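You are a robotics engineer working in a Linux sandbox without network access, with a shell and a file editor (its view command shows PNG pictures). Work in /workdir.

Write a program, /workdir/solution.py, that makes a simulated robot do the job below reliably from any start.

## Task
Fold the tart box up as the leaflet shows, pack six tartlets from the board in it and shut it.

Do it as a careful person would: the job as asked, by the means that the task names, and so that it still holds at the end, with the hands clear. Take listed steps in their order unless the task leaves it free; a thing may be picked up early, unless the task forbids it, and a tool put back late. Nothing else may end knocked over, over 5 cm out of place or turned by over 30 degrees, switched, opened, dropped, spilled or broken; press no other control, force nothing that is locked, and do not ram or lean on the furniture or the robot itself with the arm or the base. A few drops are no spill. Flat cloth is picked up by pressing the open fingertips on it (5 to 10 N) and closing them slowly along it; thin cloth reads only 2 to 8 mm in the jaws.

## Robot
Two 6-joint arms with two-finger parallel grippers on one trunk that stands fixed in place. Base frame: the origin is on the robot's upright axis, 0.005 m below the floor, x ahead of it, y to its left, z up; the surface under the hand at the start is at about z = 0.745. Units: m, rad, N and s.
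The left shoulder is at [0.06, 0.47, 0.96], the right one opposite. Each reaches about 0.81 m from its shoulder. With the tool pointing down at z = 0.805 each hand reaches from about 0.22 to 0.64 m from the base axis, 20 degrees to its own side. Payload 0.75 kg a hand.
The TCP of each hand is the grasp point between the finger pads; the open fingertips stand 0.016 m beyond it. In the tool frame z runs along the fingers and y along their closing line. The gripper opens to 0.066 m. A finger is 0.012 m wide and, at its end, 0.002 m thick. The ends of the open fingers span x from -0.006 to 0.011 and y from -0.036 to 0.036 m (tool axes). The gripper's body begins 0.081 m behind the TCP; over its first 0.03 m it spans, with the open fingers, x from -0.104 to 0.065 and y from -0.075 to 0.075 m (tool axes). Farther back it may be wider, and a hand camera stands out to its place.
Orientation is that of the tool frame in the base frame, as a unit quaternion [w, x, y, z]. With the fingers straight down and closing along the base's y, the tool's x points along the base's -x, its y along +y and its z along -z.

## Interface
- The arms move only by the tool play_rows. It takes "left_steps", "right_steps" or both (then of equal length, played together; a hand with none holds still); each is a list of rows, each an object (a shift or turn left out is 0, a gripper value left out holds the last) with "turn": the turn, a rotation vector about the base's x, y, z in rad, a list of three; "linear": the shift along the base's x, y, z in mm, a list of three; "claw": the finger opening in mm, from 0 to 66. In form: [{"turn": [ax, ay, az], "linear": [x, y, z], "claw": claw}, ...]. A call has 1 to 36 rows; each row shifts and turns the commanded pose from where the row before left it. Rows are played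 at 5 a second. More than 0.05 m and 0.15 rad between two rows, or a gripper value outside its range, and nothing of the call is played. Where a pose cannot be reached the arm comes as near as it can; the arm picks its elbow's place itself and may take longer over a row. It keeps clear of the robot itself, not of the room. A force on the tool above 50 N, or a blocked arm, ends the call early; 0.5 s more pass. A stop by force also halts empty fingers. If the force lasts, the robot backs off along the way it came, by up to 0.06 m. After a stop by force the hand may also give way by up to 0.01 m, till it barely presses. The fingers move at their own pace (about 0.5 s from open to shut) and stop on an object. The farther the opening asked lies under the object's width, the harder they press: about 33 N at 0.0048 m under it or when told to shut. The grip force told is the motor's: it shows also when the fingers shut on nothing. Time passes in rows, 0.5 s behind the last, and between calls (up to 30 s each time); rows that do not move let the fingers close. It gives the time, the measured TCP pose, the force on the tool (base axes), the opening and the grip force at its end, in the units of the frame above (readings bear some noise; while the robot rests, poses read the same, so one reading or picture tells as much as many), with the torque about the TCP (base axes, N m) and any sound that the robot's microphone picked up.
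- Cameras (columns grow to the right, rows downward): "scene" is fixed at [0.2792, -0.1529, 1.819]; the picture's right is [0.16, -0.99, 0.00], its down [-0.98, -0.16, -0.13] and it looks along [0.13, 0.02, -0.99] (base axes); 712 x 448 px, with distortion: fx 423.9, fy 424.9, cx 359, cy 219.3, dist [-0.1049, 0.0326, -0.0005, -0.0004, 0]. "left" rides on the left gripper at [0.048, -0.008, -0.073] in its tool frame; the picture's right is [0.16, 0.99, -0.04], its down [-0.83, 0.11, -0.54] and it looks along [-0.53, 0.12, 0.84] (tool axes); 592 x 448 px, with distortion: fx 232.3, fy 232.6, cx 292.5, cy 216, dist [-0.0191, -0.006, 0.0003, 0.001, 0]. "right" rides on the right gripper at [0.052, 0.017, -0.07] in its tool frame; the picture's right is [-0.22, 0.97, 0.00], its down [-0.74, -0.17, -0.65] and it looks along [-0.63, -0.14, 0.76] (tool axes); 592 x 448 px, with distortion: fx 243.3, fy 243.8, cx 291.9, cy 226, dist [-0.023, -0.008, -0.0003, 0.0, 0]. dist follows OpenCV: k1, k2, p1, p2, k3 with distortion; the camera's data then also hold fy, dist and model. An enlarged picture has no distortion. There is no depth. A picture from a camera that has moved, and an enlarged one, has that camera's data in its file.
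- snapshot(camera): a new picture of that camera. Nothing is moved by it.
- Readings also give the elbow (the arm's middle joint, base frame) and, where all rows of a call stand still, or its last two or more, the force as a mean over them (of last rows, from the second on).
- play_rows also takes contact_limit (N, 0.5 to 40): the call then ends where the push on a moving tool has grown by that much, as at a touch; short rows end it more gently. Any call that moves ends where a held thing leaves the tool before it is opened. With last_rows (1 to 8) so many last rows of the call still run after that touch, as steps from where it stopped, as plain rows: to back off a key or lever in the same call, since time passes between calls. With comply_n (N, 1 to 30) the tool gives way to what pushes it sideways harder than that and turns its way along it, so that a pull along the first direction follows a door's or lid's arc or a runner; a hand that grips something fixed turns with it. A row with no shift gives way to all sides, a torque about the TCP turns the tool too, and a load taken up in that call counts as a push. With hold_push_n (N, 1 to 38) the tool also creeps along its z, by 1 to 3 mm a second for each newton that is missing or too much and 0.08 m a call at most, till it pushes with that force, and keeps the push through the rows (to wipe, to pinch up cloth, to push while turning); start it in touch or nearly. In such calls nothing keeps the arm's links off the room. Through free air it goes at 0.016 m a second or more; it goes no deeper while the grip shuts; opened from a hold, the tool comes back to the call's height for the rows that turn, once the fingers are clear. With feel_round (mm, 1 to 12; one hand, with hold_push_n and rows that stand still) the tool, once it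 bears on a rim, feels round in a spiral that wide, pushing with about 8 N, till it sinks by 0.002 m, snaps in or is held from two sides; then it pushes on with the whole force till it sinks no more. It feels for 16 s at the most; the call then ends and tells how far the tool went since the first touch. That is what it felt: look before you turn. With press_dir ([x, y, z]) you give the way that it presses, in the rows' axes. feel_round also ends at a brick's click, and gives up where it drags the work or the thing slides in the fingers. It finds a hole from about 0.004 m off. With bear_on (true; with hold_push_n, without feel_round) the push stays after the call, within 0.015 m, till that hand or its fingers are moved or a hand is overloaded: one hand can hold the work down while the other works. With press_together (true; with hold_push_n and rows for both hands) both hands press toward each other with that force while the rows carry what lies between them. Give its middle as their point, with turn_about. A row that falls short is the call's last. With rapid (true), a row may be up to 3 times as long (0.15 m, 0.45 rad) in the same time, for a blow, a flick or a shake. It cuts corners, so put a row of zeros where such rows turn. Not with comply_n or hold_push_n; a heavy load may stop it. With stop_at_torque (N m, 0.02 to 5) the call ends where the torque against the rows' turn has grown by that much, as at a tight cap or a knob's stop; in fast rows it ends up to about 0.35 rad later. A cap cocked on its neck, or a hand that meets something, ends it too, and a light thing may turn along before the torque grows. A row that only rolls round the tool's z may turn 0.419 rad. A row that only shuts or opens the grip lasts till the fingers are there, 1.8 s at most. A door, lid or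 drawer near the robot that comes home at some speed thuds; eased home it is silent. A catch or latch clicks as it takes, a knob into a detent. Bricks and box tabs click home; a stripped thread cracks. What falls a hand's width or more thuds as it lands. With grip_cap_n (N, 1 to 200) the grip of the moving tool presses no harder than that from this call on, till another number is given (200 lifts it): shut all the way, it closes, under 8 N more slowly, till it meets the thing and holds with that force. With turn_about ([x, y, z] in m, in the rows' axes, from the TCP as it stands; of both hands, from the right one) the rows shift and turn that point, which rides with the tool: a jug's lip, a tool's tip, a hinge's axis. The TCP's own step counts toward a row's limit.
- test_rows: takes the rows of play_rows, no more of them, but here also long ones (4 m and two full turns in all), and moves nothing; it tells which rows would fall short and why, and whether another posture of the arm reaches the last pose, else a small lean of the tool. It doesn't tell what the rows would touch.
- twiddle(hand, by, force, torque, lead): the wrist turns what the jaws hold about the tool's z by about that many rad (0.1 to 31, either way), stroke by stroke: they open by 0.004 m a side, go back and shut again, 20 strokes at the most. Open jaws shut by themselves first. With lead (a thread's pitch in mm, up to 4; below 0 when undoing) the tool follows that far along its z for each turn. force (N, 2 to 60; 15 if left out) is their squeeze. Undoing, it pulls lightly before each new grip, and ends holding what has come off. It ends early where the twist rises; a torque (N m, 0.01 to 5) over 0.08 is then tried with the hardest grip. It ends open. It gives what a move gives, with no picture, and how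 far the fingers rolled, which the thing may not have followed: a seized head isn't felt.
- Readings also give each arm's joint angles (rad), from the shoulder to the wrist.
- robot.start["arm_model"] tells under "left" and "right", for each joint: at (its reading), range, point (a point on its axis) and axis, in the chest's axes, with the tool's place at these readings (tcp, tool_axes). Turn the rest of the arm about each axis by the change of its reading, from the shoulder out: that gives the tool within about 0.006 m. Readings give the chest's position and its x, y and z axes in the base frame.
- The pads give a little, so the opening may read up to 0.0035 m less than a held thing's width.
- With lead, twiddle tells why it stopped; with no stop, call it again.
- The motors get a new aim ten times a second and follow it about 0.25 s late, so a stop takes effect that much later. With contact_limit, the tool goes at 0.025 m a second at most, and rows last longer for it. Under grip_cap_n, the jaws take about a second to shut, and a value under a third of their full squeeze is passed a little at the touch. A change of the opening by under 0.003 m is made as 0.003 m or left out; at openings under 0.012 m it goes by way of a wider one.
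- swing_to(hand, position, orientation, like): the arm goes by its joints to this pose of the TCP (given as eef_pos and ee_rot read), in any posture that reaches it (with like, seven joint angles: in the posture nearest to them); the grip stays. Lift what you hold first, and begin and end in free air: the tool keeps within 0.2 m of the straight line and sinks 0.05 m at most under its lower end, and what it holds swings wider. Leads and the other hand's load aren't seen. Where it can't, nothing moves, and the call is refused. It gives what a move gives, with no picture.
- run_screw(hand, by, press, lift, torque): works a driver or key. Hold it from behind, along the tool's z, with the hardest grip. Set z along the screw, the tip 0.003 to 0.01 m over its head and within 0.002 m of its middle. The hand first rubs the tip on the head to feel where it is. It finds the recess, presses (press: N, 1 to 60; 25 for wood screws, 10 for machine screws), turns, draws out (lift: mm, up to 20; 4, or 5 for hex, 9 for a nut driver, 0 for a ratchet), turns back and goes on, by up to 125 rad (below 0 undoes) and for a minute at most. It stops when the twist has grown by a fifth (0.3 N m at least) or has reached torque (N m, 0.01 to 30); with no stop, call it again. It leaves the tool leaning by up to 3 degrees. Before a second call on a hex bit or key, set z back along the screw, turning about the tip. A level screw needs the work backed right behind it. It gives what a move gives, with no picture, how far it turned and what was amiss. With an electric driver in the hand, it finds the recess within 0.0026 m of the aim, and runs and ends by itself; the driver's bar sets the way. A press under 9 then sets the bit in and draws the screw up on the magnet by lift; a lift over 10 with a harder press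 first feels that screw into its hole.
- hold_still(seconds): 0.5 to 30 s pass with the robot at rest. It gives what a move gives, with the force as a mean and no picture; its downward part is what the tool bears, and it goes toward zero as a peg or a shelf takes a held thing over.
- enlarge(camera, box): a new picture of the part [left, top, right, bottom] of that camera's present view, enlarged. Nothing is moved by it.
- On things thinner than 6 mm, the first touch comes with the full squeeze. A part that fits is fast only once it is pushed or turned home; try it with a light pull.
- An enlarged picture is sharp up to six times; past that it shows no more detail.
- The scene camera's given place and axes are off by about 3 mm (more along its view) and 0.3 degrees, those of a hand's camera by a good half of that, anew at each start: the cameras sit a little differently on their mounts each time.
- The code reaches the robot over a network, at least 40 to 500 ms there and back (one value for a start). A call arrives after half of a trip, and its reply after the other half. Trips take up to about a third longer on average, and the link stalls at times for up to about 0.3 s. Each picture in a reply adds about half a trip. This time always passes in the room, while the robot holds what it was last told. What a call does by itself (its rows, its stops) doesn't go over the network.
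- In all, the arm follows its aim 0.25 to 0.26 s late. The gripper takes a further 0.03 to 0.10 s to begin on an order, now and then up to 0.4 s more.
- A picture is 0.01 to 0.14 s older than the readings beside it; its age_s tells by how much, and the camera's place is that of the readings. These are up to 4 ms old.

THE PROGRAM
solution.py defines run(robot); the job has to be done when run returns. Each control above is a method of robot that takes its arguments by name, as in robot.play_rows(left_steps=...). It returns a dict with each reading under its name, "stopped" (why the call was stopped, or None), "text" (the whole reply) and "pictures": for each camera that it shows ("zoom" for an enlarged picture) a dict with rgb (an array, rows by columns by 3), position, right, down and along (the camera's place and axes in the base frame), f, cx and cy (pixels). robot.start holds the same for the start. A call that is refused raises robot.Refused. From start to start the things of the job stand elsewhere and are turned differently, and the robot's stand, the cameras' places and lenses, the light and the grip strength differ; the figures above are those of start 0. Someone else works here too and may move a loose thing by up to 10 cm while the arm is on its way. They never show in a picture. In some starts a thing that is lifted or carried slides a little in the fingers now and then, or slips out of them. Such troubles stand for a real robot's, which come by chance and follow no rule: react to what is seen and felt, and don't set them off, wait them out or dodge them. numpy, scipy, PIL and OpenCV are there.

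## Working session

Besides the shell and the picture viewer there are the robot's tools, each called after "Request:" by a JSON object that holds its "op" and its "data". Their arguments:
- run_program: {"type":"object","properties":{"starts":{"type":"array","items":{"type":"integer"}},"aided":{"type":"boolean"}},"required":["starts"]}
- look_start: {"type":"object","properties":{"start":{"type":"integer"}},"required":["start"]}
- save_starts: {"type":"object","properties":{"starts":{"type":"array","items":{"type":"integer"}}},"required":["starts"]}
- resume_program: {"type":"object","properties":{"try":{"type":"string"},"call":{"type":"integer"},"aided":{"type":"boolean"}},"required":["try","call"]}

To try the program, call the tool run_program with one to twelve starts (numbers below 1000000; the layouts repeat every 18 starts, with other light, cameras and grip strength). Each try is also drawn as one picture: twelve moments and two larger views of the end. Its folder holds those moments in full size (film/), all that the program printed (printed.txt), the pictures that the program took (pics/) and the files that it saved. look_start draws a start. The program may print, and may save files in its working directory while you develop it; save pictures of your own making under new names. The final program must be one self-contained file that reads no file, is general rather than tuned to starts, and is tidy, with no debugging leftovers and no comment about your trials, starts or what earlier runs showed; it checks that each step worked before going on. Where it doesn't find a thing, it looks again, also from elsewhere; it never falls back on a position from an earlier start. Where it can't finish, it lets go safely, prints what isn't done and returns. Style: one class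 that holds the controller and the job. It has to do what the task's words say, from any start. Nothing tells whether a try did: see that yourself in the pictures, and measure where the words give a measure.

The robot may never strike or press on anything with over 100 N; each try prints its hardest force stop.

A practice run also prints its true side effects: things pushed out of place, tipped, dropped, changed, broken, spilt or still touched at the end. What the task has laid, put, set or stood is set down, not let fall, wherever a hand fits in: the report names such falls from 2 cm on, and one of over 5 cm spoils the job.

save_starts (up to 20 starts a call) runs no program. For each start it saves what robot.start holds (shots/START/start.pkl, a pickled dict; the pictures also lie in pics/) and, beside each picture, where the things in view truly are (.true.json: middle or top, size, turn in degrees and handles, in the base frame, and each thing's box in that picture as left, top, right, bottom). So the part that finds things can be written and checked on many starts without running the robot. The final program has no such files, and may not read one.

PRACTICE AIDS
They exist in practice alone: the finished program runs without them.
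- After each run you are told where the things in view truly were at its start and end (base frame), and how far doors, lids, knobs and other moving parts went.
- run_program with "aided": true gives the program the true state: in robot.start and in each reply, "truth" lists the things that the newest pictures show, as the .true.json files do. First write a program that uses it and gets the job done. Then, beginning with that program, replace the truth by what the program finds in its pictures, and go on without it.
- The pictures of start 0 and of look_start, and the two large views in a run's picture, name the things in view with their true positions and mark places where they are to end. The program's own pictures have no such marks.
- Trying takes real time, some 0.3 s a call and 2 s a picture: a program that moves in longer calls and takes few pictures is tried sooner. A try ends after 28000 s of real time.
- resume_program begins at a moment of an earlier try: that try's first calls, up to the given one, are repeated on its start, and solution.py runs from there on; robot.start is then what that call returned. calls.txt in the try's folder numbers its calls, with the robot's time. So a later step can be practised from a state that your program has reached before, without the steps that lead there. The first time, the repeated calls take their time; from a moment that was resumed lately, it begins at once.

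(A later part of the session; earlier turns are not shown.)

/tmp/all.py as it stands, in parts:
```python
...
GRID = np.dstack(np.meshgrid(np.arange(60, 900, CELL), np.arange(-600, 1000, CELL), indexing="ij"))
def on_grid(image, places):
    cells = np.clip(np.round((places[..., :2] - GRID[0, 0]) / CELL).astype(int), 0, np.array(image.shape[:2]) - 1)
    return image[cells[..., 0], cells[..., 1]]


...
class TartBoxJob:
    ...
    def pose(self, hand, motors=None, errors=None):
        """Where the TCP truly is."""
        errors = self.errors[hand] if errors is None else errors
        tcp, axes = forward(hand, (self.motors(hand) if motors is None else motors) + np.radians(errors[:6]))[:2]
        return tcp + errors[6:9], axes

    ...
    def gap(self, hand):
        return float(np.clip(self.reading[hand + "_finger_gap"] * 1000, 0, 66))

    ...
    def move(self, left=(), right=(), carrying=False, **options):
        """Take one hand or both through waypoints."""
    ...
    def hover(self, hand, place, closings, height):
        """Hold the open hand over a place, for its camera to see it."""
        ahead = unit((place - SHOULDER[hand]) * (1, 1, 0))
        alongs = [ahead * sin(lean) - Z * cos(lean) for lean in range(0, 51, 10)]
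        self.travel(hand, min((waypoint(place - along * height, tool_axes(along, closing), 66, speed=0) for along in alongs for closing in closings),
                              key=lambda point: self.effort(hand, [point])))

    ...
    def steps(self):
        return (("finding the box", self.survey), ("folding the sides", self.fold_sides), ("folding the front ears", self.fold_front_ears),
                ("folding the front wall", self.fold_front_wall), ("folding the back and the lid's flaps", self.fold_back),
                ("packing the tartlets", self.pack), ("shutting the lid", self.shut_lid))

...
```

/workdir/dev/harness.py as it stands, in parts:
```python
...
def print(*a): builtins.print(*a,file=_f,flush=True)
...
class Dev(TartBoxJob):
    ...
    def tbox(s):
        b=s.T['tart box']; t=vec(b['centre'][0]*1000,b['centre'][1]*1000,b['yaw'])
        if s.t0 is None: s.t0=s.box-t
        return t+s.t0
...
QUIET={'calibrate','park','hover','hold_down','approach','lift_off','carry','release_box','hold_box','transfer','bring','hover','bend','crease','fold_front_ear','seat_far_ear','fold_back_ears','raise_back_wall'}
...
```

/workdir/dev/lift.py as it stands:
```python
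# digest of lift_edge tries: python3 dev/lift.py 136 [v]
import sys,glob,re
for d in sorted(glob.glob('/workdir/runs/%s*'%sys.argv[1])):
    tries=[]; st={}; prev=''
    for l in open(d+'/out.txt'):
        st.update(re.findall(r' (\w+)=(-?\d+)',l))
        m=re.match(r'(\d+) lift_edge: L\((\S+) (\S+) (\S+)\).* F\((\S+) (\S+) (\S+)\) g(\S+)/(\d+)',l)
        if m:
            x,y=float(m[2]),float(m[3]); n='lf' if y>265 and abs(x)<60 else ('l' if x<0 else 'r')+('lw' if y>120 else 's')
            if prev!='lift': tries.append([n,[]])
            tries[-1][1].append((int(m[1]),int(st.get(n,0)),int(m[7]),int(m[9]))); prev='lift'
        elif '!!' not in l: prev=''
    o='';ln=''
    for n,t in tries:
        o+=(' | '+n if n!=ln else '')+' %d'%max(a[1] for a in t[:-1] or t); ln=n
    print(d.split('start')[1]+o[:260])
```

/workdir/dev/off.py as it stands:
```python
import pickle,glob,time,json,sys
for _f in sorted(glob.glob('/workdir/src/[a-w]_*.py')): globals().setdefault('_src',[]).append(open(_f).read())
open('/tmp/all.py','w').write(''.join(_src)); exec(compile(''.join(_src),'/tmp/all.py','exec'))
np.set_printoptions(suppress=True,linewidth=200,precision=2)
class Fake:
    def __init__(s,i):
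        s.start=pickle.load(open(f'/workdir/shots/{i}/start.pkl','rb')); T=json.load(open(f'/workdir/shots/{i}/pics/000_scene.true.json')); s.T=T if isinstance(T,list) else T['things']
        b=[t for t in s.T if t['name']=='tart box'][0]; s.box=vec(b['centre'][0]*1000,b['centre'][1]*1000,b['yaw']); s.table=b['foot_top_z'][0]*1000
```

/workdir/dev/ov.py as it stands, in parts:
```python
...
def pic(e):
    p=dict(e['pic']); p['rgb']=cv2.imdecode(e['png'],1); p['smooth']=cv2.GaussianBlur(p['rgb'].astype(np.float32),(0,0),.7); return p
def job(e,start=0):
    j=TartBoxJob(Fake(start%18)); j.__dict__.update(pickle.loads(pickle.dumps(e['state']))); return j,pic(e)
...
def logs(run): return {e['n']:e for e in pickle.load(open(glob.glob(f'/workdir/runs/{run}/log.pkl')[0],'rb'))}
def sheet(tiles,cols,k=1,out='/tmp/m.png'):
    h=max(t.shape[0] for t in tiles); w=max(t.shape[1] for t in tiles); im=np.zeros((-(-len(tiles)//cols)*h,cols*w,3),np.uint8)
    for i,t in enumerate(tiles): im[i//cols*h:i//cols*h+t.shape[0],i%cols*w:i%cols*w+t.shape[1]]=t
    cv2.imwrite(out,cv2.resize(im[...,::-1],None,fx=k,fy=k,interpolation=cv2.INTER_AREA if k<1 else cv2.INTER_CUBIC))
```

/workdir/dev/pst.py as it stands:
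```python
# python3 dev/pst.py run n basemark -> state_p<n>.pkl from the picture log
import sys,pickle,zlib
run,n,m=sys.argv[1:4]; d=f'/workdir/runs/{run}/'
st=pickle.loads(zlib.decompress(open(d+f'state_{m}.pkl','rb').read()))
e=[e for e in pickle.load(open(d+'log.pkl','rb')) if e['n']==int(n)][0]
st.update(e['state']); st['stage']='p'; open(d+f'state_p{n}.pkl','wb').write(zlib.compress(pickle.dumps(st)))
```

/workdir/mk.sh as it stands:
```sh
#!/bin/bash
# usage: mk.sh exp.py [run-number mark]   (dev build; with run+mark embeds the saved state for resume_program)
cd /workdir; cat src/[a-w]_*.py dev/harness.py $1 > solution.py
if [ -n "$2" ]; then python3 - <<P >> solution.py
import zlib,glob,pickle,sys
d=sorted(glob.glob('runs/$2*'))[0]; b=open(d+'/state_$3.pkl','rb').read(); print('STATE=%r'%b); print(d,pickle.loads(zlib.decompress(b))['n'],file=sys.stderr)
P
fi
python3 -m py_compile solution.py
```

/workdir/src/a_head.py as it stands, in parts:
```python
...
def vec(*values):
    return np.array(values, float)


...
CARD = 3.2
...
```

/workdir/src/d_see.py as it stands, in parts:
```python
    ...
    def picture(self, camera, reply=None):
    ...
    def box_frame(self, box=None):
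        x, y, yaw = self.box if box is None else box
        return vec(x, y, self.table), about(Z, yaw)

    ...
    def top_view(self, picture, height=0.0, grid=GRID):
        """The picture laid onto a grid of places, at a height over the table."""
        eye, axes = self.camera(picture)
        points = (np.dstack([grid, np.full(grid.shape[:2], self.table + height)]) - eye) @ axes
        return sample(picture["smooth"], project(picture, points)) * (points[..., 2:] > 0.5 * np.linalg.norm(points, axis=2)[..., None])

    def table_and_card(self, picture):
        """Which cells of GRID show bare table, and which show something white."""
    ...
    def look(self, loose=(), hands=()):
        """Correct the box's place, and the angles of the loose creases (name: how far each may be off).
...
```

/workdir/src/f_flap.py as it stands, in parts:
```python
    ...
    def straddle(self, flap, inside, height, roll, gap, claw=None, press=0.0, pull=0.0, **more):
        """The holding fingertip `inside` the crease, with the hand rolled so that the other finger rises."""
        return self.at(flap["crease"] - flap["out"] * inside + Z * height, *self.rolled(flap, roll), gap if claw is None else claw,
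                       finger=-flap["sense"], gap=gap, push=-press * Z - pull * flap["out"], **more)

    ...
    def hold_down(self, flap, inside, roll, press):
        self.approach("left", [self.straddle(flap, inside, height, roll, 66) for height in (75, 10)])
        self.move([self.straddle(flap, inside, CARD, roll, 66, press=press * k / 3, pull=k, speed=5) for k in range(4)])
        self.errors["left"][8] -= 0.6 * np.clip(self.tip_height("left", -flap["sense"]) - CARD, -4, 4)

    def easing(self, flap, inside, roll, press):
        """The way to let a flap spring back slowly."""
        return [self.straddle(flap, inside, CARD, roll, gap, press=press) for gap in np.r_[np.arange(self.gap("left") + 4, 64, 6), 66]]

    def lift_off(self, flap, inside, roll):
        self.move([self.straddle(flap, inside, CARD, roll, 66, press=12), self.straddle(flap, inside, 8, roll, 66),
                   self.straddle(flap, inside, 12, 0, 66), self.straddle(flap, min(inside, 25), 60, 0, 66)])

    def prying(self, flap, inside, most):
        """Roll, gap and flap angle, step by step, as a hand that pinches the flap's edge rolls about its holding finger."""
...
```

```bash
cd /workdir && python3 dev/pst.py 136_start220 113 cal && cat > dev/x7.py <<'E'
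AIDED=False
QUIET|={'trial','lift_edge'}
def show(g,name,flap):
    c,B=g.box_frame(g.tbox()); p,R=g.pose('left'); gap=g.gap('left'); o=flap['out']
    A,Bt=[(p+R@vec(3,k*(gap/2+1),16)-c)@B for k in (-flap['sense'],flap['sense'])]; F=g.reading['left_contact_force']@B
    print('  A %.1f %.1f B %.1f %.1f pull %.0f P %.0f g %.1f/%.0f ang %.1f slid %.0f'%(A@o,A[2],Bt@o,Bt[2],F@o,F[2],gap,g.reading['left_grip_force'],g.T[name]['now'],(g.tbox()-g.box)[:2]@(B@o)[:2]))
def trial(g,name,squeeze,pull,parts,P=38):
    flap=g.flap(name); below=g.straddle(flap,16,0,0,66); g.hover('left',below['tcp'],[below['axes'][:,1]],150); g.look({name:15},['left']); g.angles[name]=0
    print('trial',squeeze,pull,'skew',flap['skew'])
    inside=63.5-flap['length']; steps=g.prying(flap,inside,29)
    pinch=lambda step,press=P,pull=pull: g.straddle(flap,inside,CARD,*step[:2],48,press,pull)
    g.hold_down(flap,inside,steps[0][0],14); show(g,name,flap)
    g.move([pinch(steps[0],14,1)]*8,grip_cap_n=6); show(g,name,flap); g.picture('left')
    v=1.0
    for k,part in enumerate([[1],[1],[1,1,1]]+parts):
        g.vigour['left']=v
        g.move([pinch(steps[i]) for i in part],grip_cap_n=squeeze if k>1 else 6); show(g,name,flap); g.picture('left')
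        v=min(v+(43-np.linalg.norm(g.reading['left_contact_force']))/50,1.8)
        if g.reading['left_grip_force']<2: break
    g.vigour['left']=1
    g.move(g.easing(flap,inside,steps[part[-1]][0],26)); g.lift_off(flap,inside,steps[part[-1]][0]); print('rest',g.T[name]['now'])
def exp(g):
    one=[[2,3],[4],[5],[6],[7],[8]]
    for sq,pull in ((11,8),(16,8),(21,8)):
        trial(g,'left side',sq,pull,one)
E
./mk.sh dev/x7.py 136_start220 p113
```

```text
runs/136_start220 113
```

Request:
{"op": "resume_program", "data": {"try": "136_start220", "call": 113, "aided": true}}

```text
start 220: the program ran to its end; ended at 359 s after 79 calls; force stops 1, the hardest at 50 N; side effects: none; picture: runs/137_start220/film.png
truly, at the start (base frame, m): tart box middle [0.302, 0.248, 0.744], turned 10.0 degrees; tartlet middle [0.395, -0.201, 0.765], turned 38.0 degrees; tart box inside top [0.302, 0.25, 0.745], turned 10.0 degrees; tartlet middle [0.413, -0.115, 0.765], turned 165.0 degrees; tartlet middle [0.329, -0.15, 0.765], turned 87.0 degrees; tartlet middle [0.358, 0.02, 0.765], turned -49.0 degrees; tartlet middle [0.442, -0.004, 0.765], turned 171.0 degrees; tartlet middle [0.354, -0.091, 0.765], turned 77.0 degrees; tart box front wall middle [0.322, 0.14, 0.744], turned to -0.0 degrees (shut 90.0, open 0.0); tart box wall top middle [0.327, 0.113, 0.744], turned to -0.0 degrees (shut 90.0, open 0.0); board middle [0.384, -0.094, 0.748], turned -12.0 degrees; tart box inner wall middle [0.331, 0.087, 0.744], turned to 0.0 degrees (shut 90.0, open 0.0); tart box left front ear middle [0.204, 0.116, 0.744], turned to -0.0 degrees (shut 90.0, open 0.0); tart box right front ear middle [0.44, 0.159, 0.744], turned to -0.0 degrees (shut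 90.0, open 0.0); tart box left side middle [0.184, 0.226, 0.744], turned to 0.0 degrees (shut 90.0, open 0.0); tart box right side middle [0.42, 0.27, 0.744], turned to 0.0 degrees (shut 90.0, open 0.0)
truly, at the end (base frame, m): tart box middle [0.399, 0.271, 0.744], turned 1.0 degrees; tartlet middle [0.395, -0.201, 0.765], turned 38.0 degrees; tart box inside top [0.399, 0.273, 0.745], turned 1.0 degrees; tartlet middle [0.413, -0.115, 0.765], turned 165.0 degrees; tartlet middle [0.329, -0.15, 0.765], turned 87.0 degrees; tartlet middle [0.358, 0.02, 0.765], turned -49.0 degrees; tartlet middle [0.442, -0.004, 0.765], turned 171.0 degrees; tartlet middle [0.354, -0.091, 0.765], turned 77.0 degrees; tart box left side middle [0.279, 0.269, 0.747], turned to 8.0 degrees (shut 90.0, open 0.0); tart box left front ear middle [0.282, 0.156, 0.747], turned to 0.1 degrees (shut 90.0, open 0.0); tart box left back ear middle [0.277, 0.378, 0.747], turned to 0.4 degrees (shut 90.0, open 0.0); tart box front wall middle [0.402, 0.161, 0.744], turned to 0.0 degrees (shut 90.0, open 0.0); tart box back wall middle [0.397, 0.382, 0.744], turned to -0.0 degrees (shut 90.0, open 0.0); tart box wall top middle [0.402, 0.134, 0.744], turned to 0.0 degrees (shut 90.0, open 0.0); tart box inner wall middle [0.403, 0.108, 0.744], turned to -0.0 degrees (shut 90.0, open 0.0); tart box right side middle [0.503, 0.274, 0.767], turned to 73.1 degrees (shut 90.0, open 0.0)
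truly, parts that move: tart box front wall turns from 90 (shut) to 0 (open) degrees: -0 at the start, -0 to 0.2 on the way, 0 at the end; tart box wall top turns from 90 (shut) to 0 (open) degrees: -0 at the start, -0 to -0 on the way, 0 at the end; tart box inner wall turns from 90 (shut) to 0 (open) degrees: 0 at the start, 0 to 0 on the way, -0 at the end; tart box left front ear turns from 90 (shut) to 0 (open) degrees: -0 at the start, -0 to 0.2 on the way, 0.1 at the end; tart box right front ear turns from 90 (shut) to 0 (open) degrees: -0 at the start, -1.1 to -0 on the way, -1.1 at the end; tart box left side turns from 90 (shut) to 0 (open) degrees: 0 at the start, 0 to 26.9 on the way, 8 at the end; tart box right side turns from 90 (shut) to 0 (open) degrees: 0 at the start, 0 to 111.9 on the way, 73.1 at the end; tart box lid flap turns from 90 (shut) to 0 (open) degrees: 0 at the start, 0 to 0 on the way, 0 at the end
```

```bash
cd /workdir && grep -v 'left the tool' runs/137*/out.txt | cut -c1-150
```

```text
117 look (-0 -0 -0) ls~3 366/52 
trial 11 8 skew 0
  A 79.0 3.2 B 146.8 0.2 pull 6 P 22 g 65.8/0 ang 0.0 slid -1
  A 78.9 3.2 B 143.9 0.4 pull 6 P 22 g 63.1/8 ang 0.1 slid -2
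  A 78.8 3.1 B 143.7 2.5 pull 8 P 30 g 62.9/7 ang 2.5 slid -4
  A 79.0 3.3 B 143.9 2.5 pull 6 P 36 g 62.9/7 ang 2.4 slid -5
  A 78.8 3.2 B 143.7 2.6 pull 10 P 36 g 62.9/10 ang 2.5 slid -5
  A 78.6 3.0 B 143.1 6.8 pull 10 P 40 g 62.7/10 ang 8.2 slid -5
  A 78.6 2.9 B 142.8 9.2 pull 10 P 40 g 62.5/9 ang 11.0 slid -5
  A 78.2 3.0 B 142.0 11.6 pull 10 P 40 g 62.3/10 ang 13.8 slid -5
  A 79.4 3.2 B 128.2 11.3 pull 4 P 34 g 47.5/0 ang 0.1 slid -5
rest 0.1
141 look (1 1 -1) ls~3 361/59 
trial 16 8 skew 0
  A 81.3 3.2 B 149.2 0.4 pull 5 P 22 g 66.0/0 ang 0.1 slid 1
  A 81.0 3.2 B 143.6 0.3 pull 6 P 21 g 60.7/7 ang 0.0 slid -1
  A 82.2 3.1 B 144.7 2.3 pull 8 P 30 g 60.5/7 ang 2.6 slid -3
  A 81.5 3.1 B 144.0 2.1 pull 7 P 36 g 60.5/7 ang 2.3 slid -5
  A 81.3 3.0 B 143.8 2.1 pull 7 P 34 g 60.5/15 ang 2.4 slid -5
  A 81.4 2.9 B 143.6 6.3 pull 10 P 39 g 60.3/14 ang 7.7 slid -5
  A 81.2 3.1 B 142.7 9.3 pull 11 P 43 g 59.8/14 ang 10.9 slid -5
  A 81.1 3.0 B 142.1 11.3 pull 10 P 40 g 59.6/13 ang 13.6 slid -5
  A 81.9 3.1 B 142.4 13.5 pull 10 P 41 g 59.4/15 ang 15.6 slid -6
  A 81.7 3.1 B 141.8 15.8 pull 11 P 41 g 59.4/14 ang 18.4 slid -6
  A 81.8 3.1 B 140.9 18.2 pull 10 P 41 g 59.0/13 ang 21.5 slid -6
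rest 4.6
168 look (2 1 -0) ls~8 349/64 ls=5
trial 21 8 skew 0
  A 80.2 3.2 B 147.9 0.3 pull 4 P 19 g 65.8/0 ang 4.6 slid 0
  A 81.1 3.4 B 143.8 0.7 pull 2 P 15 g 60.7/6 ang 4.5 slid -2
  A 81.4 3.3 B 144.1 2.7 pull 7 P 27 g 60.7/6 ang 7.0 slid -3
  A 80.5 3.1 B 143.2 2.4 pull 8 P 34 g 60.7/6 ang 7.0 slid -3
  A 80.7 3.0 B 143.2 2.4 pull 7 P 36 g 60.5/20 ang 7.0 slid -4
  A 80.6 2.9 B 142.6 6.6 pull 11 P 42 g 60.1/20 ang 12.3 slid -4
  A 81.2 3.1 B 142.7 9.3 pull 10 P 43 g 59.8/19 ang 15.5 slid -5
  A 80.9 3.2 B 142.0 11.5 pull 10 P 40 g 59.6/18 ang 18.3 slid -5
  A 81.1 3.2 B 141.6 13.7 pull 11 P 42 g 59.4/18 ang 20.9 slid -5
  A 80.8 3.1 B 140.7 15.8 pull 10 P 42 g 59.2/17 ang 23.7 slid -5
  A 80.9 3.2 B 139.7 18.3 pull 11 P 42 g 58.7/16 ang 26.9 slid -5
rest 8.0
== mark end 192 t=359
```

```bash
cd /workdir; grep '== mark' runs/136_start207/out.txt | tr '\n' ' '; sed -n '/mark ears/,/mark be/p' runs/136_start207/out.txt | awk '{print $2}' | uniq -c | tr -s ' \n' ' ' | cut -c1-600; echo; grep -A12 'goal left lid' runs/136_start207/out.txt | head -24 | cut -c1-140; sed -n '/mark cal/,/mark ears/p' runs/136_start214/out.txt | grep -v 'lift_edge\|pry\|!!' | cut -c1-130
```

```text
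== mark cal 40 t=70 == mark sides 128 t=304 == mark ears 158 t=411 == mark front 210 t=545 == mark be 227 t=608 == mark be 707 t=1586 == mark be 1140 t=2312 == mark end 1651 t=3065  1 mark 1 look 1 front 1 look 1 front 2 look 2 take_over_front_wall: 1 look 6 tuck_inner_wall: 6 press_tabs_home: 1 ['heard: 4 press_tabs_home: 1 look 1 mark 1 back 3 look 1 lbe 1 rbe 1 mark 

goal left lid wing [416.  176.    7.5] [16.]
284 look (-3 -2 -0)  283/88 
287 look (-0 0 -0) llw~1 485/210 
edge llw 115.0 0.002
292 lift_edge: L(-67.0 227.4 2.6)(-131.2 227.3 2.5) F(-6 -0 23) g62.2/6 llw=3
293 lift_edge: L(-67.0 227.5 2.6)(-131.0 227.4 2.5) F(-9 -0 22) g62.0/9 
294 lift_edge: L(-66.9 227.7 2.3)(-130.8 227.5 4.3) F(-16 1 34) g61.9/10 llw=6
295 lift_edge: L(-66.9 227.4 2.4)(-120.1 227.4 8.6) F(-11 1 32) g51.5/0 llw=0
296 lift_edge: L(-66.6 227.3 2.8)(-108.2 227.4 23.4) F(-13 -0 36) g44.4/0 
297 lift_edge: L(-66.9 226.6 3.0)(-126.6 226.7 33.4) F(6 -3 14) g65.0/0 
301 look (0 0 0) llw~1 497/198 
edge llw 124.0 0.002
306 lift_edge: L(-67.7 229.2 3.1)(-131.1 229.2 3.3) F(-7 1 24) g61.4/6 llw=3
== mark cal 40 t=78
43 look (-0 0 -0) rs~1 476/2 
edge rs 83.0 0.013
55 look (-1 -0 0) rs~18 470/1 
edge rs 3.0 0.033
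68 look (-2 -0 0) rs~27 440/21 box=0
edge rs 17.0 0.043
82 look (-0 -0 -0) rs~62 393/43 
edge rs 58.0 0.147
87 look (3 -0 -1) rs~77 313/0 rfe=-1 rs=74 rbe=-1
edge rs 73.0 0.134
goal left side [388. 256.   0.] [16.]
93 look (6 4 -0)  282/61 
96 look (-1 0 -0) ls~-9 386/52 
edge ls 83.0 0.013
102 look (-1 -0 -0) ls~89 242/139 box=(2 0 1)
edge ls 85.0 0.007
edge ls 85.0 0.011
108 look (0 0 0) ls~-10 381/59 box=0
edge ls 83.0 0.013
114 look (0 -0 -0) ls~15 316/23 
edge ls 85.0 0.008
edge ls 80.0 0.012
120 look (0 0 0) ls~-12 380/59 
edge ls 83.0 0.014
126 look (1 -1 -0) ls~15 316/23 box=(2 0 1)
edge ls 85.0 0.008
edge ls 80.0 0.012
Trouble folding the sides: the left side won't stay folded
136 look (0 0 -0) ls~-13 376/61 
edge ls 83.0 0.022
142 look (0 -0 -0) ls~14 315/23 box=0
edge ls 85.0 0.007
edge ls 80.0 0.025
== mark sides 145 t=371
157 look (-0 0 -0) lfe~82 239/82 box=(2 0 1)
edge lfe 9.0 0.009
edge lfe 82.0 0.011
172 look (0 1 0) lfe~82 237/80 box=0
edge lfe 7.0 0.009
edge lfe 82.0 0.015
188 look (7 -1 -1) rfe~90 215/104 rfe=81
edge rfe 82.0 0.12
== mark ears 188 t=520
```

```bash
cd /workdir && sed -n '/^def match_outline/,$p' src/b_vis.py; cat src/i_pack.py
```

```text
def match_outline(picture, eye, axes, angles, reach):
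    """Look, within `reach` pixels of the box's expected outline, for where card borders on table.

    eye and axes are the camera's, in the box frame. Returns the outline's points (panel, flat place), the pixels and
    normals found for them, and how many points that should have shown were missed.
    """
    frames = panel_frames(angles)
    turned = np.array([frame[0] for frame in frames.values()])[RIM_PANEL]
    middle = place_points(frames, RIM_PANEL, RIM_POINT)
    out = np.einsum("nij,nj->ni", turned, RIM_OUT)
    across = unit(np.cross(middle - eye, np.cross(out, turned[:, :, 2])))
    across *= np.sign((across * out).sum(1))[:, None]
    flat = RIM_POINT + Z * CARD / 2 * np.sign((across * turned[:, :, 2]).sum(1))[:, None]
    rays = place_points(frames, RIM_PANEL, flat) - eye
    far = np.linalg.norm(rays, axis=1)[:, None]
    pixel = project(picture, rays @ axes)
    height, width = picture["rgb"].shape[:2]
    keep = (rays @ axes[:, 2] > 0.5 * far[:, 0]) & (pixel > 4).all(1) & (pixel < (width - 5, height - 5)).all(1)
    for step in (2, 5):
        keep[keep] = ~meets_box(frames, eye, (rays + across * far * step / picture["f"])[keep])
    if keep.sum() < 5:
        return None
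    tangent = unit(project(picture, (rays + np.cross(out, turned[:, :, 2])) @ axes) - pixel)
    normal = np.c_[tangent[:, 1], -tangent[:, 0]]
    normal *= np.sign(((project(picture, (rays + across) @ axes) - pixel) * normal).sum(1))[:, None]
    pixel, normal = pixel[keep], normal[keep]

    steps = np.arange(-reach - 4, reach + 4.1, 0.5)
    colours = sample(picture["smooth"], pixel[:, None] + normal[:, None] * steps[:, None])
    band = cv2.blur(colours, (5, 1))
    inner, outer = band[:, 2:-14], band[:, 14:-2]
    level = np.percentile(colours[..., 1], 90)
    rise = greenness(outer) - greenness(inner)
    valid = (rise > 0.07) & (inner[..., 1] > 0.42 * level) & (inner[..., 0] > 0.8 * outer[..., 0]) & (outer[..., 1] > 0.25 * level)
    if valid.any():
        valid &= greenness(inner) > np.median(greenness(inner)[valid]) - 0.13
    white = cv2.GaussianBlur(colours[..., 0] - 0.5 * colours[..., 1], (5, 1), 1)
    fall = (white[:, 6:-10] - white[:, 10:-6]) / (inner[..., 1] + 20)
    best = np.clip((fall * valid).argmax(1), 1, fall.shape[1] - 2)
    rows = np.arange(len(best))
    a, b, c = fall[rows, best - 1], fall[rows, best], fall[rows, best + 1]
    found = valid[rows, best] & (b >= np.maximum(a, c)) & (b > 0.02)
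    offset = steps[best + 8] + 0.25 * (a - c) / np.minimum(a - 2 * b + c, -1e-9)
    missed = ~found & (colours[:, len(steps) // 2 - 8:len(steps) // 2 + 9, 1].min(1) > 0.42 * level)
    return dict(panel=RIM_PANEL[keep][found], flat=flat[keep][found], normal=normal[found],
                pixel=(pixel + normal * offset[:, None])[found], missed=missed.sum())


def outline_errors(picture, eye, axes, angles, match):
    points = place_points(panel_frames(angles), match["panel"], match["flat"])
    return ((project(picture, (points - eye) @ axes) - match["pixel"]) * match["normal"]).sum(1)


def fit_outline(pictures, model, start, spread, reaches, prior=None):
    """Adjust parameters till the box's outline fits the pictures.

    model(parameters, picture) gives the camera's place and axes in the box frame, and the crease angles. `spread` is
    how far each parameter may be from `prior`. Returns the parameters, and how many outline points fit and don't.
    """
    x = np.array(start, float)
    prior = x.copy() if prior is None else prior
    for reach in reaches:
        matches = [(picture, match_outline(picture, *model(x, picture), reach)) for picture in pictures]
        matches = [(picture, match) for picture, match in matches if match]

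        def errors(p):
            return np.concatenate([[]] + [outline_errors(picture, *model(p, picture), match) for picture, match in matches])

        error = errors(x)
        slope = np.array([(errors(x + step * 1e-3) - error) * 1e3 for step in np.diag(spread)]).T
        for scale in (reach, reach / 2, reach / 3, reach / 4):
            weight = 1 / (1 + (error / scale) ** 2) ** 2 / max(1, reach / 4) ** 2
            normal_matrix = slope.T @ (slope * weight[:, None]) + np.eye(len(x))
            change = -np.linalg.solve(normal_matrix, slope.T @ (weight * error) + (x - prior) / spread)
            x, error = x + change * spread, error + slope @ change
    close = abs(errors(x)) < 1.5
    return x, close.sum(), (~close).sum() + sum(match["missed"] for _, match in matches)

    # ---- Packing

    def filling_fit(self, picture, floor, places, margin):
        """A grid around some places, and how well each point fits the round yellow filling of a tartlet standing at this height."""
        low, high = places[:, :2].min(0) - margin, places[:, :2].max(0) + margin
        grid = np.dstack(np.mgrid[low[0]:high[0], low[1]:high[1]])
        view = self.top_view(picture, floor + TARTLET_HEIGHT - 2, grid)
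        slope = np.array(np.gradient(cv2.GaussianBlur(np.log(np.maximum(view @ vec(1, 1, -1), 0) + 20), (0, 0), 0.6)))
        offsets = np.mgrid[-25:26, -25:26]
        ring = np.exp(-(np.hypot(*offsets) - FILLING_RADIUS) ** 2 / 0.8)
        inwards = -offsets * ring / ring.sum() / FILLING_RADIUS
        fit = sum(cv2.filter2D(part / (np.hypot(*slope) + 0.02), -1, kernel) for part, kernel in zip(slope, inwards))
        return grid, fit * (cv2.blur(yellowness(view), (25, 25)) > 0.18)

    def find_tartlets(self, picture, floor, places, margin):
        """The tartlets near some places that stand at about this height: x, y and the height of their foot over the table."""
        grid, fit = self.filling_fit(picture, floor, places, margin)
        peaks = (fit > FILLING_FIT) & (fit == cv2.dilate(fit, np.ones((41, 41))))
        found, eye = grid[peaks][np.argsort(-fit[peaks])], self.camera(picture)[0]
        feet = np.where(self.in_box(found), CARD, BOARD * on_grid(self.board, found))
        return np.c_[found + (found - eye[:2]) * ((floor - feet) / (eye[2] - self.table))[:, None], feet]

    def see_tartlets(self):
        """Map the table anew, and tell where the tartlets stand. Those that the scene camera doesn't show are sought from above."""
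        def views():
            for margin in (100, 250):
                yield self.close_up(np.c_[area, np.full(len(area), self.table)], margin), BOARD, area, margin
            yield self.view_from_above(self.box[:2], 190), CARD, area[-1:], 130
            yield self.view_from_above(area.mean(0), 250), BOARD, area, 150

        self.map_table(self.picture("scene"))
        area, tartlets = np.r_[GRID[self.board > 0], [self.box[:2]]], np.zeros((0, 3))
        for view in views():
            for tartlet in self.find_tartlets(*view):
                if (np.linalg.norm(tartlets - tartlet, axis=1) > 30).all():
                    tartlets = np.r_[tartlets, [tartlet]]
            if len(tartlets) >= len(SEATS):
                break
            print("only", len(tartlets))  # DEV
        tartlets = tartlets[:len(SEATS)]
        for tartlet in tartlets[~self.in_box(tartlets)]:
            self.heights[np.linalg.norm(GRID - tartlet[:2], axis=2) < TARTLET_RADIUS + 10] = tartlet[2] + TARTLET_HEIGHT
        return tartlets

    def in_box(self, places):
        return (abs((places[:, :2] - self.box[:2]) @ self.box_frame()[1][:2, :2]) < (96, 86)).all(1)

    def on_tartlet(self, place, yaw, lean, claw):
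        """The fingers on both sides of a tartlet, the hand leaning about the line they close on."""
        axes = about(Z, yaw) @ about(Y, lean) @ tool_axes(-Z, Y)
        return waypoint(place + Z * (self.table + 19) + axes[:, 2] * 9.5, axes, claw, speed=12)

    def plan_transfer(self, tartlets, movable, goal, yaws):
        """The hand, the tartlet and the way of least effort to bring one of the movable tartlets to the goal."""
        def cost(hand, place, yaw, lean, claw, others):
            point = self.on_tartlet(place, yaw, lean, claw)
            effort = self.effort(hand, [shifted(point, Z * (CARRY_HEIGHT - place[2])), point])
            if effort > 100 or self.joints(hand, point["tcp"], point["axes"], JOINT_GIVE) is None:
                return np.inf
            tops = np.c_[tartlets[others] + Z * (self.table + TARTLET_HEIGHT), np.full(others.sum(), TARTLET_RADIUS)]
            return effort + np.interp(finger_room(point, np.r_[tops, rim]), (-20, -2, 3, 10), (600, 60, 15, 0))

        rim, inside, plans = np.c_[self.box_outline(), np.ones(len(RIM_POINT))], self.in_box(tartlets), []
        endings = sorted((cost(hand, goal, yaw, lean, 57, ~(movable & inside)), hand, yaw, lean)
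                         for hand in HANDS for yaw in yaws for lean in range(-36, 37, 9))
        for end_cost, hand, yaw, lean in endings:
            if end_cost < min([200] + [plan[0] for plan in plans]):
                for k in np.flatnonzero(movable):
                    opening, others = 58 if inside[k] else 66, np.arange(len(tartlets)) != k
                    passed = (np.linalg.norm(np.linspace(tartlets[k], goal, 40)[:, None] - tartlets[others], axis=2).min(0) < 42).sum()
                    plans += [(end_cost + cost(hand, tartlets[k], yaw + twist, lean, opening, others) + abs(twist) / 20 + 8 * passed,
                               hand, k, yaw, twist, lean, opening) for twist in range(-165, 166, 15)]
        for total, hand, k, yaw, twist, lean, opening in sorted(plans)[:200]:
            stations = np.r_[[(*tartlets[k], yaw + twist)],
                             np.linspace((*tartlets[k, :2], CARRY_HEIGHT, yaw + twist), (*goal[:2], CARRY_HEIGHT, yaw), 6), [(*goal, yaw)]]
            way = [self.on_tartlet(station[:3], station[3], lean, TARTLET_GRIP) for station in stations]
            if total < 250 + 250 * inside[k] and self.effort(hand, way) < 100:
                print("transfer", hand, round(total), tartlets[k], round(yaw), twist, lean)  # DEV
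                return hand, tartlets[k], way, opening
        return None

    def tartlet_offset(self, hand, place):
        """How far from a place the hand's camera sees a tartlet, or None. Its known size gives its height."""
        picture, found = self.picture(hand), []
        for rise in range(-9, 10):
            grid, fit = self.filling_fit(picture, place[2] + rise, place[None], 42)
            fit *= np.linalg.norm(grid - place[:2], axis=2) < 16
            found.append((fit.max(), *(grid.reshape(-1, 2)[fit.argmax()] - place[:2]), rise))
        print("offset", np.round(max(found), 2).round(1).tolist())  # DEV
        return np.array(max(found)[1:]) if max(found)[0] > FILLING_FIT else None

    def holds_tartlet(self, hand):
        tcp, axes = self.pose(hand)
        middle, ring = tcp + axes @ vec(3, 0, 7.5), np.c_[cos(np.arange(0, 360, 20)), sin(np.arange(0, 360, 20))]
        view = self.top_view(self.picture(hand), middle[2] - self.table, middle[:2] + np.multiply.outer((4, 8, 12), ring))
        print("holds", np.percentile(yellowness(view) * 100, (10, 50)).round(), round(self.gap(hand), 1), self.reading[hand + "_grip_force"])  # DEV
        return self.reading[hand + "_grip_force"] > 0.6 or np.median(yellowness(view)) > 0.21

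    def bring(self, hand, way):
        """Move with a tartlet. So light a grip is at times felt as lost, so the camera decides whether it is."""
        for _ in range(6):
            try:
                self.settle(hand, way, 2.5, carrying=True)
                return True
            except Trouble:
                if not self.holds_tartlet(hand):
                    return False
                way = way[np.argmin([np.linalg.norm(point["tcp"] - self.pose(hand)[0]) for point in way]):]
        self.settle(hand, way, 2.5)
        return True

    def transfer(self, hand, tartlet, way, opening, aside=np.zeros(3)):
        """Carry a tartlet along a way, low and lightly held, and tell whether it got there.

        It comes down `aside` of its goal, clear of its neighbours, and is then eased over.
        """
        self.approach(hand, [dict(way[1], claw=opening)] * 2)
        offset = self.tartlet_offset(hand, tartlet)
        if offset is None:
            return False
        way = [shifted(point, offset if k < 2 else offset * Z) for k, point in enumerate(way)]
        grasp, down = way[0], way[-1]
        self.settle(hand, [shifted(grasp, Z * 20, claw=opening)], 2.5)
        self.settle(hand, [dict(grasp, claw=opening)], 2.5)
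        self.move(**{hand: [grasp] * 8}, grip_cap_n=2)
        held = (self.bring(hand, [shifted(grasp, Z * 12, speed=5)]) and self.holds_tartlet(hand)
                and self.bring(hand, [*way[1:-2], shifted(way[-2], aside), shifted(down, aside + Z * 28)]) and self.holds_tartlet(hand)
                and self.bring(hand, [shifted(down, aside + Z * 5), shifted(down, Z * 4, speed=4)]))
        if held:
            self.move(**{hand: [dict(down, speed=2)]})
        released = dict(self.here(hand), claw=57)
        self.move(**{hand: [released] * 5})
        self.move(**{hand: [shifted(released, Z * 14, speed=4), self.aloft(hand, released)]})
        return held

    def pass_on(self, tartlets, movable):
        """Set a tartlet down on the part of the board that the other hand reaches."""
        spots = GRID[depth_in(self.board) > 34]
        spots = spots[(np.linalg.norm(spots[:, None] - tartlets[:, :2], axis=2) > 66).all(1)]
        for spot in spots[np.linalg.norm(spots - SHOULDER["left"][:2], axis=1).argsort()][:200:20]:
            plan = self.plan_transfer(tartlets, movable, np.r_[spot, BOARD], range(0, 360, 30))
            if plan:
                self.transfer(*plan)
                self.park(plan[0])
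                return
        raise Trouble("no tartlet is in reach")

    def pack(self):
        """Fill the seats. Only a tartlet that was set down counts; one that slipped into the box is taken up again."""
        if not self.filled.any():
            self.carry("packing")
        for _ in range(20):
            self.look({"back wall": 4})
            tartlets = self.see_tartlets()
            origin, axes = self.box_frame()
            seats = origin * (1, 1, 0) + SEATS @ axes.T
            seated = np.linalg.norm(tartlets[:, None] - seats, axis=2) < 16
            self.filled &= seated.any(0)
            if self.filled.all() or len(tartlets) != 6: print("tarts", ((tartlets - origin) @ axes)[self.in_box(tartlets), :2].round().astype(int).tolist(), len(tartlets))  # DEV
            if self.filled.all():
                return
            seat, loose = self.filled.argmin(), ~seated[:, self.filled].any(1)
            astray = loose & self.in_box(tartlets)
            plan = self.plan_transfer(tartlets, astray if astray.any() else loose, seats[seat], self.box[2] + vec(0, 180))
            if plan:
                self.filled[seat] = self.transfer(*plan, axes @ X * 6 * np.sign(SEATS[seat, 0]))
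                self.park(plan[0])
            else:
                self.pass_on(tartlets, loose)
        raise Trouble("the tartlets are not all in the box")
```

```bash
cd /workdir && sed -n '/mark back/,$p' runs/136_start213/out.txt | grep -v '^offset\|^plan' | sed 's/ F(/ (/; s/; the commanded.*//' | cut -c1-135 | head -60; echo; sed -n '/mark back/,$p' runs/136_start217/out.txt | grep -v '^offset\|^plan' | tail -14 | cut -c1-120
```

```text
== mark back 349 t=903
goal packing [372.  -20.    2.5] [17.6]
355 look (-0 -4 0)  316/121 bw=25
356 look (0 0 0) bw~25 394/36 
transfer right 11 [ 496. -149.   12.] 3 75 0
holds [21. 22.] 43.2 0.1
holds [1. 2.] 43.2 0.1
378 look (-0 0 -0) bw~25 395/38 
transfer right 11 [ 521. -165.   12.] 3 -45 0
  !! ['stopped in row 7 (right hand): the held thing left the tool
holds [50. 55.] 42.5 2.4
holds [47. 52.] 42.5 2.6
399 look (-0 0 -0) bw~25 393/41 
transfer right 22 [ 529. -227.   12.] 3 0 0
  !! ['stopped in row 8 (right hand): the held thing left the tool
holds [45. 55.] 44.5 0.9
holds [44. 54.] 44.5 1.0
421 look (-0 -0 -0) bw~25 396/37 
transfer right 38 [531. -88.  12.] 3 0 -18
holds [31. 40.] 44.7 1.5
holds [30. 39.] 44.7 2.3
443 look (-0 0 -0) bw~25 399/41 
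transfer right 35 [ 617.9 -250.    12. ] 3 0 -9
holds [40. 52.] 45.5 1.6
holds [43. 52.] 45.5 1.0
464 look (-0 -0 -0) bw~25 401/41 
transfer right 70 [ 595.9 -147.    12. ] 3 0 -18
  !! ['stopped in row 7 (right hand): the held thing left the tool
holds [33. 44.] 42.5 3.1
holds [30. 40.] 42.5 2.4
487 look (-0 0 -0) bw~25 403/40 lbe=89
transfer right 83 [ 661.8 -203.    12. ] 3 0 -36
  !! ['stopped in row 8 (right hand): the held thing left the tool
holds [28. 33.] 44.5 1.4
holds [26. 34.] 44.5 1.1
518 look (-0 -1 0) bw~25 400/43 l=-2
tarts [[-55, -30], [61, -30], [1, -30], [-52, 36], [55, 33], [-1, 32]] 6
== mark packed 520 t=1216
521 look (-0 -0 0) bw~26 l~-1 lf~97 405/36 box=(2 -0 1)
524 look (1 0 -0)  372/30 box=0
530 look (0 -1 0) bw~91 l~61 lf~97 193/145 bw=90 l=60 lf=66
533 look (0 -0 0) bw~93 l~58 lf~69 398/64 
538 tucked: L(1.2 91.5 29.3) (-2 9 1) g0.0/21 R(-0.8 -62.5 95.4)(-0.9 -40.8 117.3) F(-4 -6 2) g28.8/1 lbe=90 l=62 lf=116
539 tucked: L(1.2 91.5 29.3) (-2 8 1) g0.0/21 R(-0.8 -62.5 95.4)(-0.9 -40.8 117.3) F(-5 -7 3) g28.8/1 
tuck 6 [ 1.9 -7.7 -0.1]
540 tucked: R(-1.3 -74.3 57.8)(-1.6 -52.2 80.0) (2 -1 4) g29.3/2 l=77 lf=110
542 look (-1 -1 0) bw~93 l~78 lf~98 243/36 box=(2 -1 0) l=79 lf=96
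545 press_lid: L(1.2 -19.5 60.7) (-3 8 3) g0.0/21 l=84 lf=95
546 press_lid: L(1.6 -21.8 55.1) (-4 7 3) g0.0/21 l=87 lf=93 rlw=94
547 press_lid: L(1.6 -22.5 50.0) (-2 6 4) g0.0/21 l=90 lf=91
548 press_lid: L(-0.7 -20.2 63.2) (3 -4 -4) g0.0/21 bw=87 lf=89
fit (53, 52, 55) 252 116
fit [90, 90, 90] 300 16
== mark shut 552 t=1299
== mark end 552 t=1299

holds [43. 50.] 44.0 1.7
holds [43. 51.] 44.0 1.5
457 look (0 -0 0) bw~24 324/74 
transfer right 21 [ 314. -259.   12.] 0 0 0
holds [43. 49.] 44.6 0.5
holds [42. 50.] 44.6 0.9
474 look (-0 0 0) bw~24 304/100 
Trouble packing the tartlets: the table or the board is not to be seen
480 look (-0 -0 0) bw~25 319/83 
Trouble packing the tartlets: the table or the board is not to be seen
486 look (-0 0 0) bw~25 308/92 
Trouble packing the tartlets: the table or the board is not to be seen
Not done packed
== mark end 491 t=1166
```

```bash
cd /workdir && sed -n '/mark back/,$p' runs/136_start213/out.txt | grep '^offset' | head -2; sed -n 358,377p runs/136_start213/calls.txt | tr '\n' ';'; python3 - <<'E'
exec(open('/workdir/dev/ov.py').read())
L=logs('136_start213'); ks=[n for n in L if 357<n<384]; print([(n,L[n]['pic']['camera'],[ (t['centre'],t.get('tilt')) for t in L[n]['state']['tarts'] if abs(t['centre'][0]-.51)<.03 and abs(t['centre'][1]+.155)<.03]) for n in ks])
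T=[pic(L[n])['rgb'] for n in ks if L[n]['pic']['camera']=='right']
L=logs('136_start217'); n=[n for n in L if n>474 and L[n]['pic']['camera']=='scene'][0]; j,p=job(L[n]); T.append(p['rgb'][:,60:652]); 
v=j.top_view(p); print(on_grid(v,vec(388,-228)),on_grid(v,vec(450,-250)),on_grid(v,vec(600,-228)),on_grid(v,vec(391,150)))
sheet(T,3,.75)
E
```

```text
offset [0.8, 1.0, -3.0, 0.0]
offset [0.8, 1.0, -1.0, -2.0]
358 924.5 s enlarge;359 930.2 s play_rows;360 930.5 s snapshot;361 932.4 s play_rows;362 934.0 s play_rows;363 935.0 s play_rows;364 935.9 s play_rows;365 936.9 s play_rows;366 941.3 s play_rows;367 942.7 s play_rows;368 943.6 s play_rows;369 943.9 s snapshot;370 950.5 s play_rows;371 951.6 s play_rows;372 952.6 s play_rows;373 953.5 s play_rows;374 953.8 s snapshot;375 955.8 s play_rows;376 958.4 s play_rows;377 963.0 s play_rows;[(358, 'scene', [([0.498, -0.154, 0.755], 0)]), (360, 'right', [([0.498, -0.154, 0.755], 0)]), (369, 'right', [([0.524, -0.172, 0.752], 0)]), (374, 'right', [([0.524, -0.172, 0.752], 0)]), (378, 'scene', [([0.524, -0.172, 0.752], 0)]), (379, 'scene', [([0.524, -0.172, 0.752], 0)]), (380, 'scene', [([0.524, -0.172, 0.752], 0)]), (382, 'right', [([0.524, -0.172, 0.752], 0)])]
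[114.55 105.93  91.52] [124.48 119.59 102.88] [117.27 173.   185.64] [168.93 205.21 246.22]
```

View /tmp/m.png

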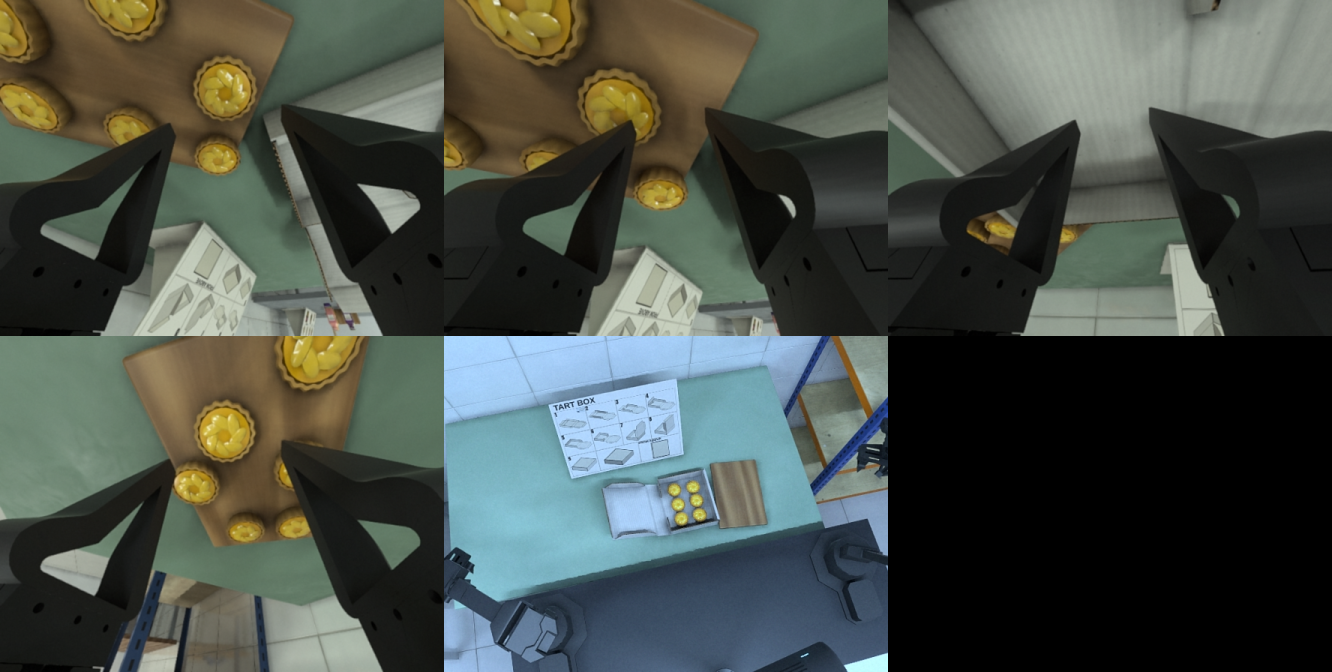

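```bash
cd /workdir; grep -h '^holds' runs/1[0-3]*/out.txt | tr -d '[]' | awk '{m=int($3/4)*4; k=($5>0.6)?"F":"n"; c[k" "m]++} END{for(i in c) print i,c[i]}' | sort -k1,1 -k2n | tr '\n' ';'; echo; grep -h '^holds' runs/1[0-3]*/out.txt | tr -d '[]' | awk '$3<30' | cut -c6- | tr -s ' \n' ' '; grep -n -A4 'def yellowness\|def greenness' src/b_vis.py; python3 - <<'E'
exec(open('/workdir/dev/ov.py').read())
o=[]
for d in sorted(glob.glob('runs/136_*')+glob.glob('runs/122_*')+glob.glob('runs/11[01]_*')):
    L=logs(d[5:]); e=L[min(L)]; j,p=job(e); T=e['state']['T']
    if 'board' not in T: continue
    j.table=T['tart box']['centre'][2]*1000; v=j.top_view(p); tab,white=j.table_and_card(p)
    card=np.linalg.norm(GRID-np.array(T['tart box']['centre'][:2])*1000,axis=2)<80
    w=np.median(v[card&white],0); b=np.linalg.norm(GRID-np.array(T['board']['centre'][:2])*1000,axis=2)<85
    r=(v[...,0]+1)/(v[...,2]+1); o.append((np.percentile(r[b],10),np.percentile(r[b],10)/(w[0]/w[2]),np.percentile(r[card],99)/(w[0]/w[2]),np.median(r[tab])/(w[0]/w[2])))
o=np.array(o); np.set_printoptions(precision=2); print(len(o),o.min(0),np.median(o,0),o.max(0))
E
```

```text
F 16 1;F 20 9;F 24 15;F 28 33;F 32 47;F 36 79;F 40 84;F 44 57;F 48 53;F 52 89;F 56 54;F 60 9;F 64 5;F 68 3;n 0 6;n 4 1;n 8 1;n 12 58;n 20 3;n 24 7;n 28 10;n 32 4;n 36 66;n 40 24;n 44 4;n 48 2;n 52 10;n 56 7;n 60 3;n 68 2;
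 20. 25. 44.2 0.6 4. 13. 42.6 0.0 -4. 14. 43.9 0.0 -4. -3. 43.9 0.0 21. 26. 44.2 1.0 4. 5. 42.2 0.0 14. 25. 45.0 2.3 26. 29. 47.4 1.5 22. 26. 45.8 3.6 24. 29. 44.2 1.9 21. 25. 44.2 1.5 21. 27. 44.3 0.3 17. 24. 44.3 0.1 9. 26. 45.3 4.0 -2. 15. 45.2 0.1 18. 25. 47.1 0.9 16. 24. 47.1 0.8 18. 26. 45.0 3.1 15. 23. 45.8 2.7 20. 28. 47.5 2.0 16. 23. 48.1 1.4 21. 25. 44.7 2.8 20. 26. 44.7 2.4 24. 29. 45.5 2.0 16. 21. 45.1 3.4 16. 22. 45.1 3.4 12. 13. 45.0 0.0 24. 26. 43.8 0.0 12. 13. 43.8 0.0 12. 13. 43.6 0.1 12. 13. 43.6 0.1 12. 13. 44.8 0.1 12. 13. 43.6 0.0 12. 13. 43.6 0.1 12. 13. 43.6 0.2 12. 13. 44.8 0.1 12. 13. 43.8 0.0 12. 13. 43.8 0.0 12. 13. 43.8 0.2 12. 13. 44.8 0.1 12. 13. 44.8 0.0 12. 13. 43.8 0.0 12. 13. 44.8 0.1 12. 13. 44.8 0.2 12. 13. 43.8 0.1 12. 13. 43.8 0.0 12. 13. 44.8 0.0 12. 13. 43.8 0.0 12. 13. 43.8 0.0 12. 13. 43.8 0.1 12. 13. 43.8 0.0 12. 13. 45.0 0.1 12. 13. 44.0 0.0 12. 13. 45.0 0.2 12. 13. 45.0 0.0 12. 13. 44.0 0.0 12. 13. 45.0 0.1 12. 13. 44.0 0.0 12. 13. 44.0 0.0 12. 13. 45.0 0.1 12. 13. 45.0 0.2 12. 13. 45.0 0.1 12. 13. 44.0 0.0 12. 13. 44.0 0.2 12. 13. 45.0 0.0 12. 13. 45.2 0.2 12. 13. 45.2 0.0 12. 13. 45.0 0.0 12. 13. 45.0 0.0 12. 13. 45.0 0.0 12. 13. 44.0 0.0 12. 13. 44.0 0.1 12. 13. 44.0 0.1 12. 13. 45.0 0.0 12. 13. 45.0 0.1 12. 13. 44.0 0.0 12. 13. 45.0 0.0 12. 13. 44.0 0.1 12. 13. 45.2 0.2 12. 13. 45.2 0.1 12. 13. 45.0 0.0 12. 13. 45.0 0.0 -0. 0. 44.0 0.0 -7. 20. 44.8 0.0 17. 21. 44.5 2.5 19. 22. 44.5 2.3 21. 27. 44.0 1.7 17. 22. 44.0 1.4 20. 26. 44.8 2.0 16. 19. 44.8 1.9 19. 23. 43.9 1.2 22. 28. 44.5 1.5 24. 29. 44.2 0.5 16. 23. 44.2 0.8 -2. -2. 44.1 0.0 22. 29. 44.5 1.1 26. 29. 42.7 3.3 25. 29. 42.7 3.0 -2. -1. 44.7 0.0 23. 28. 44.4 1.2 17. 24. 44.4 0.6 23. 28. 44.8 2.3 22. 26. 44.8 2.5 -1. 27. 44.2 0.1 19. 28. 47.4 1.9 17. 25. 47.4 1.9 23.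 28. 47.7 2.1 17. 26. 47.7 1.3 24. 28. 44.2 0.1 24. 28. 44.2 0.0 8. 8. 44.2 0.0 22. 28. 44.7 1.2 21. 22. 43.2 0.1 1. 2. 43.2 0.1 1. 20. 44.6 0.2 24. 29. 43.7 0.5 23. 29. 43.7 1.0 24. 29. 44.1 0.4 23. 29. 44.1 0.5 26. 27. 44.0 0.3 0. 1. 44.0 0.0 20:def greenness(colours):
21-    return np.log((colours[..., 1] + 8) / (colours[..., 0] + 8))
22-
23-
24:def yellowness(colours):
25-    return (colours[..., :2].min(-1) - colours[..., 2]) / (colours[..., :2].max(-1) + 20)
26-
27-
28-def place_points(frames, panel, points):
44 [1.19 1.63 1.   0.83] [1.98 1.92 1.01 0.9 ] [3.06 2.53 1.03 1.  ]
```

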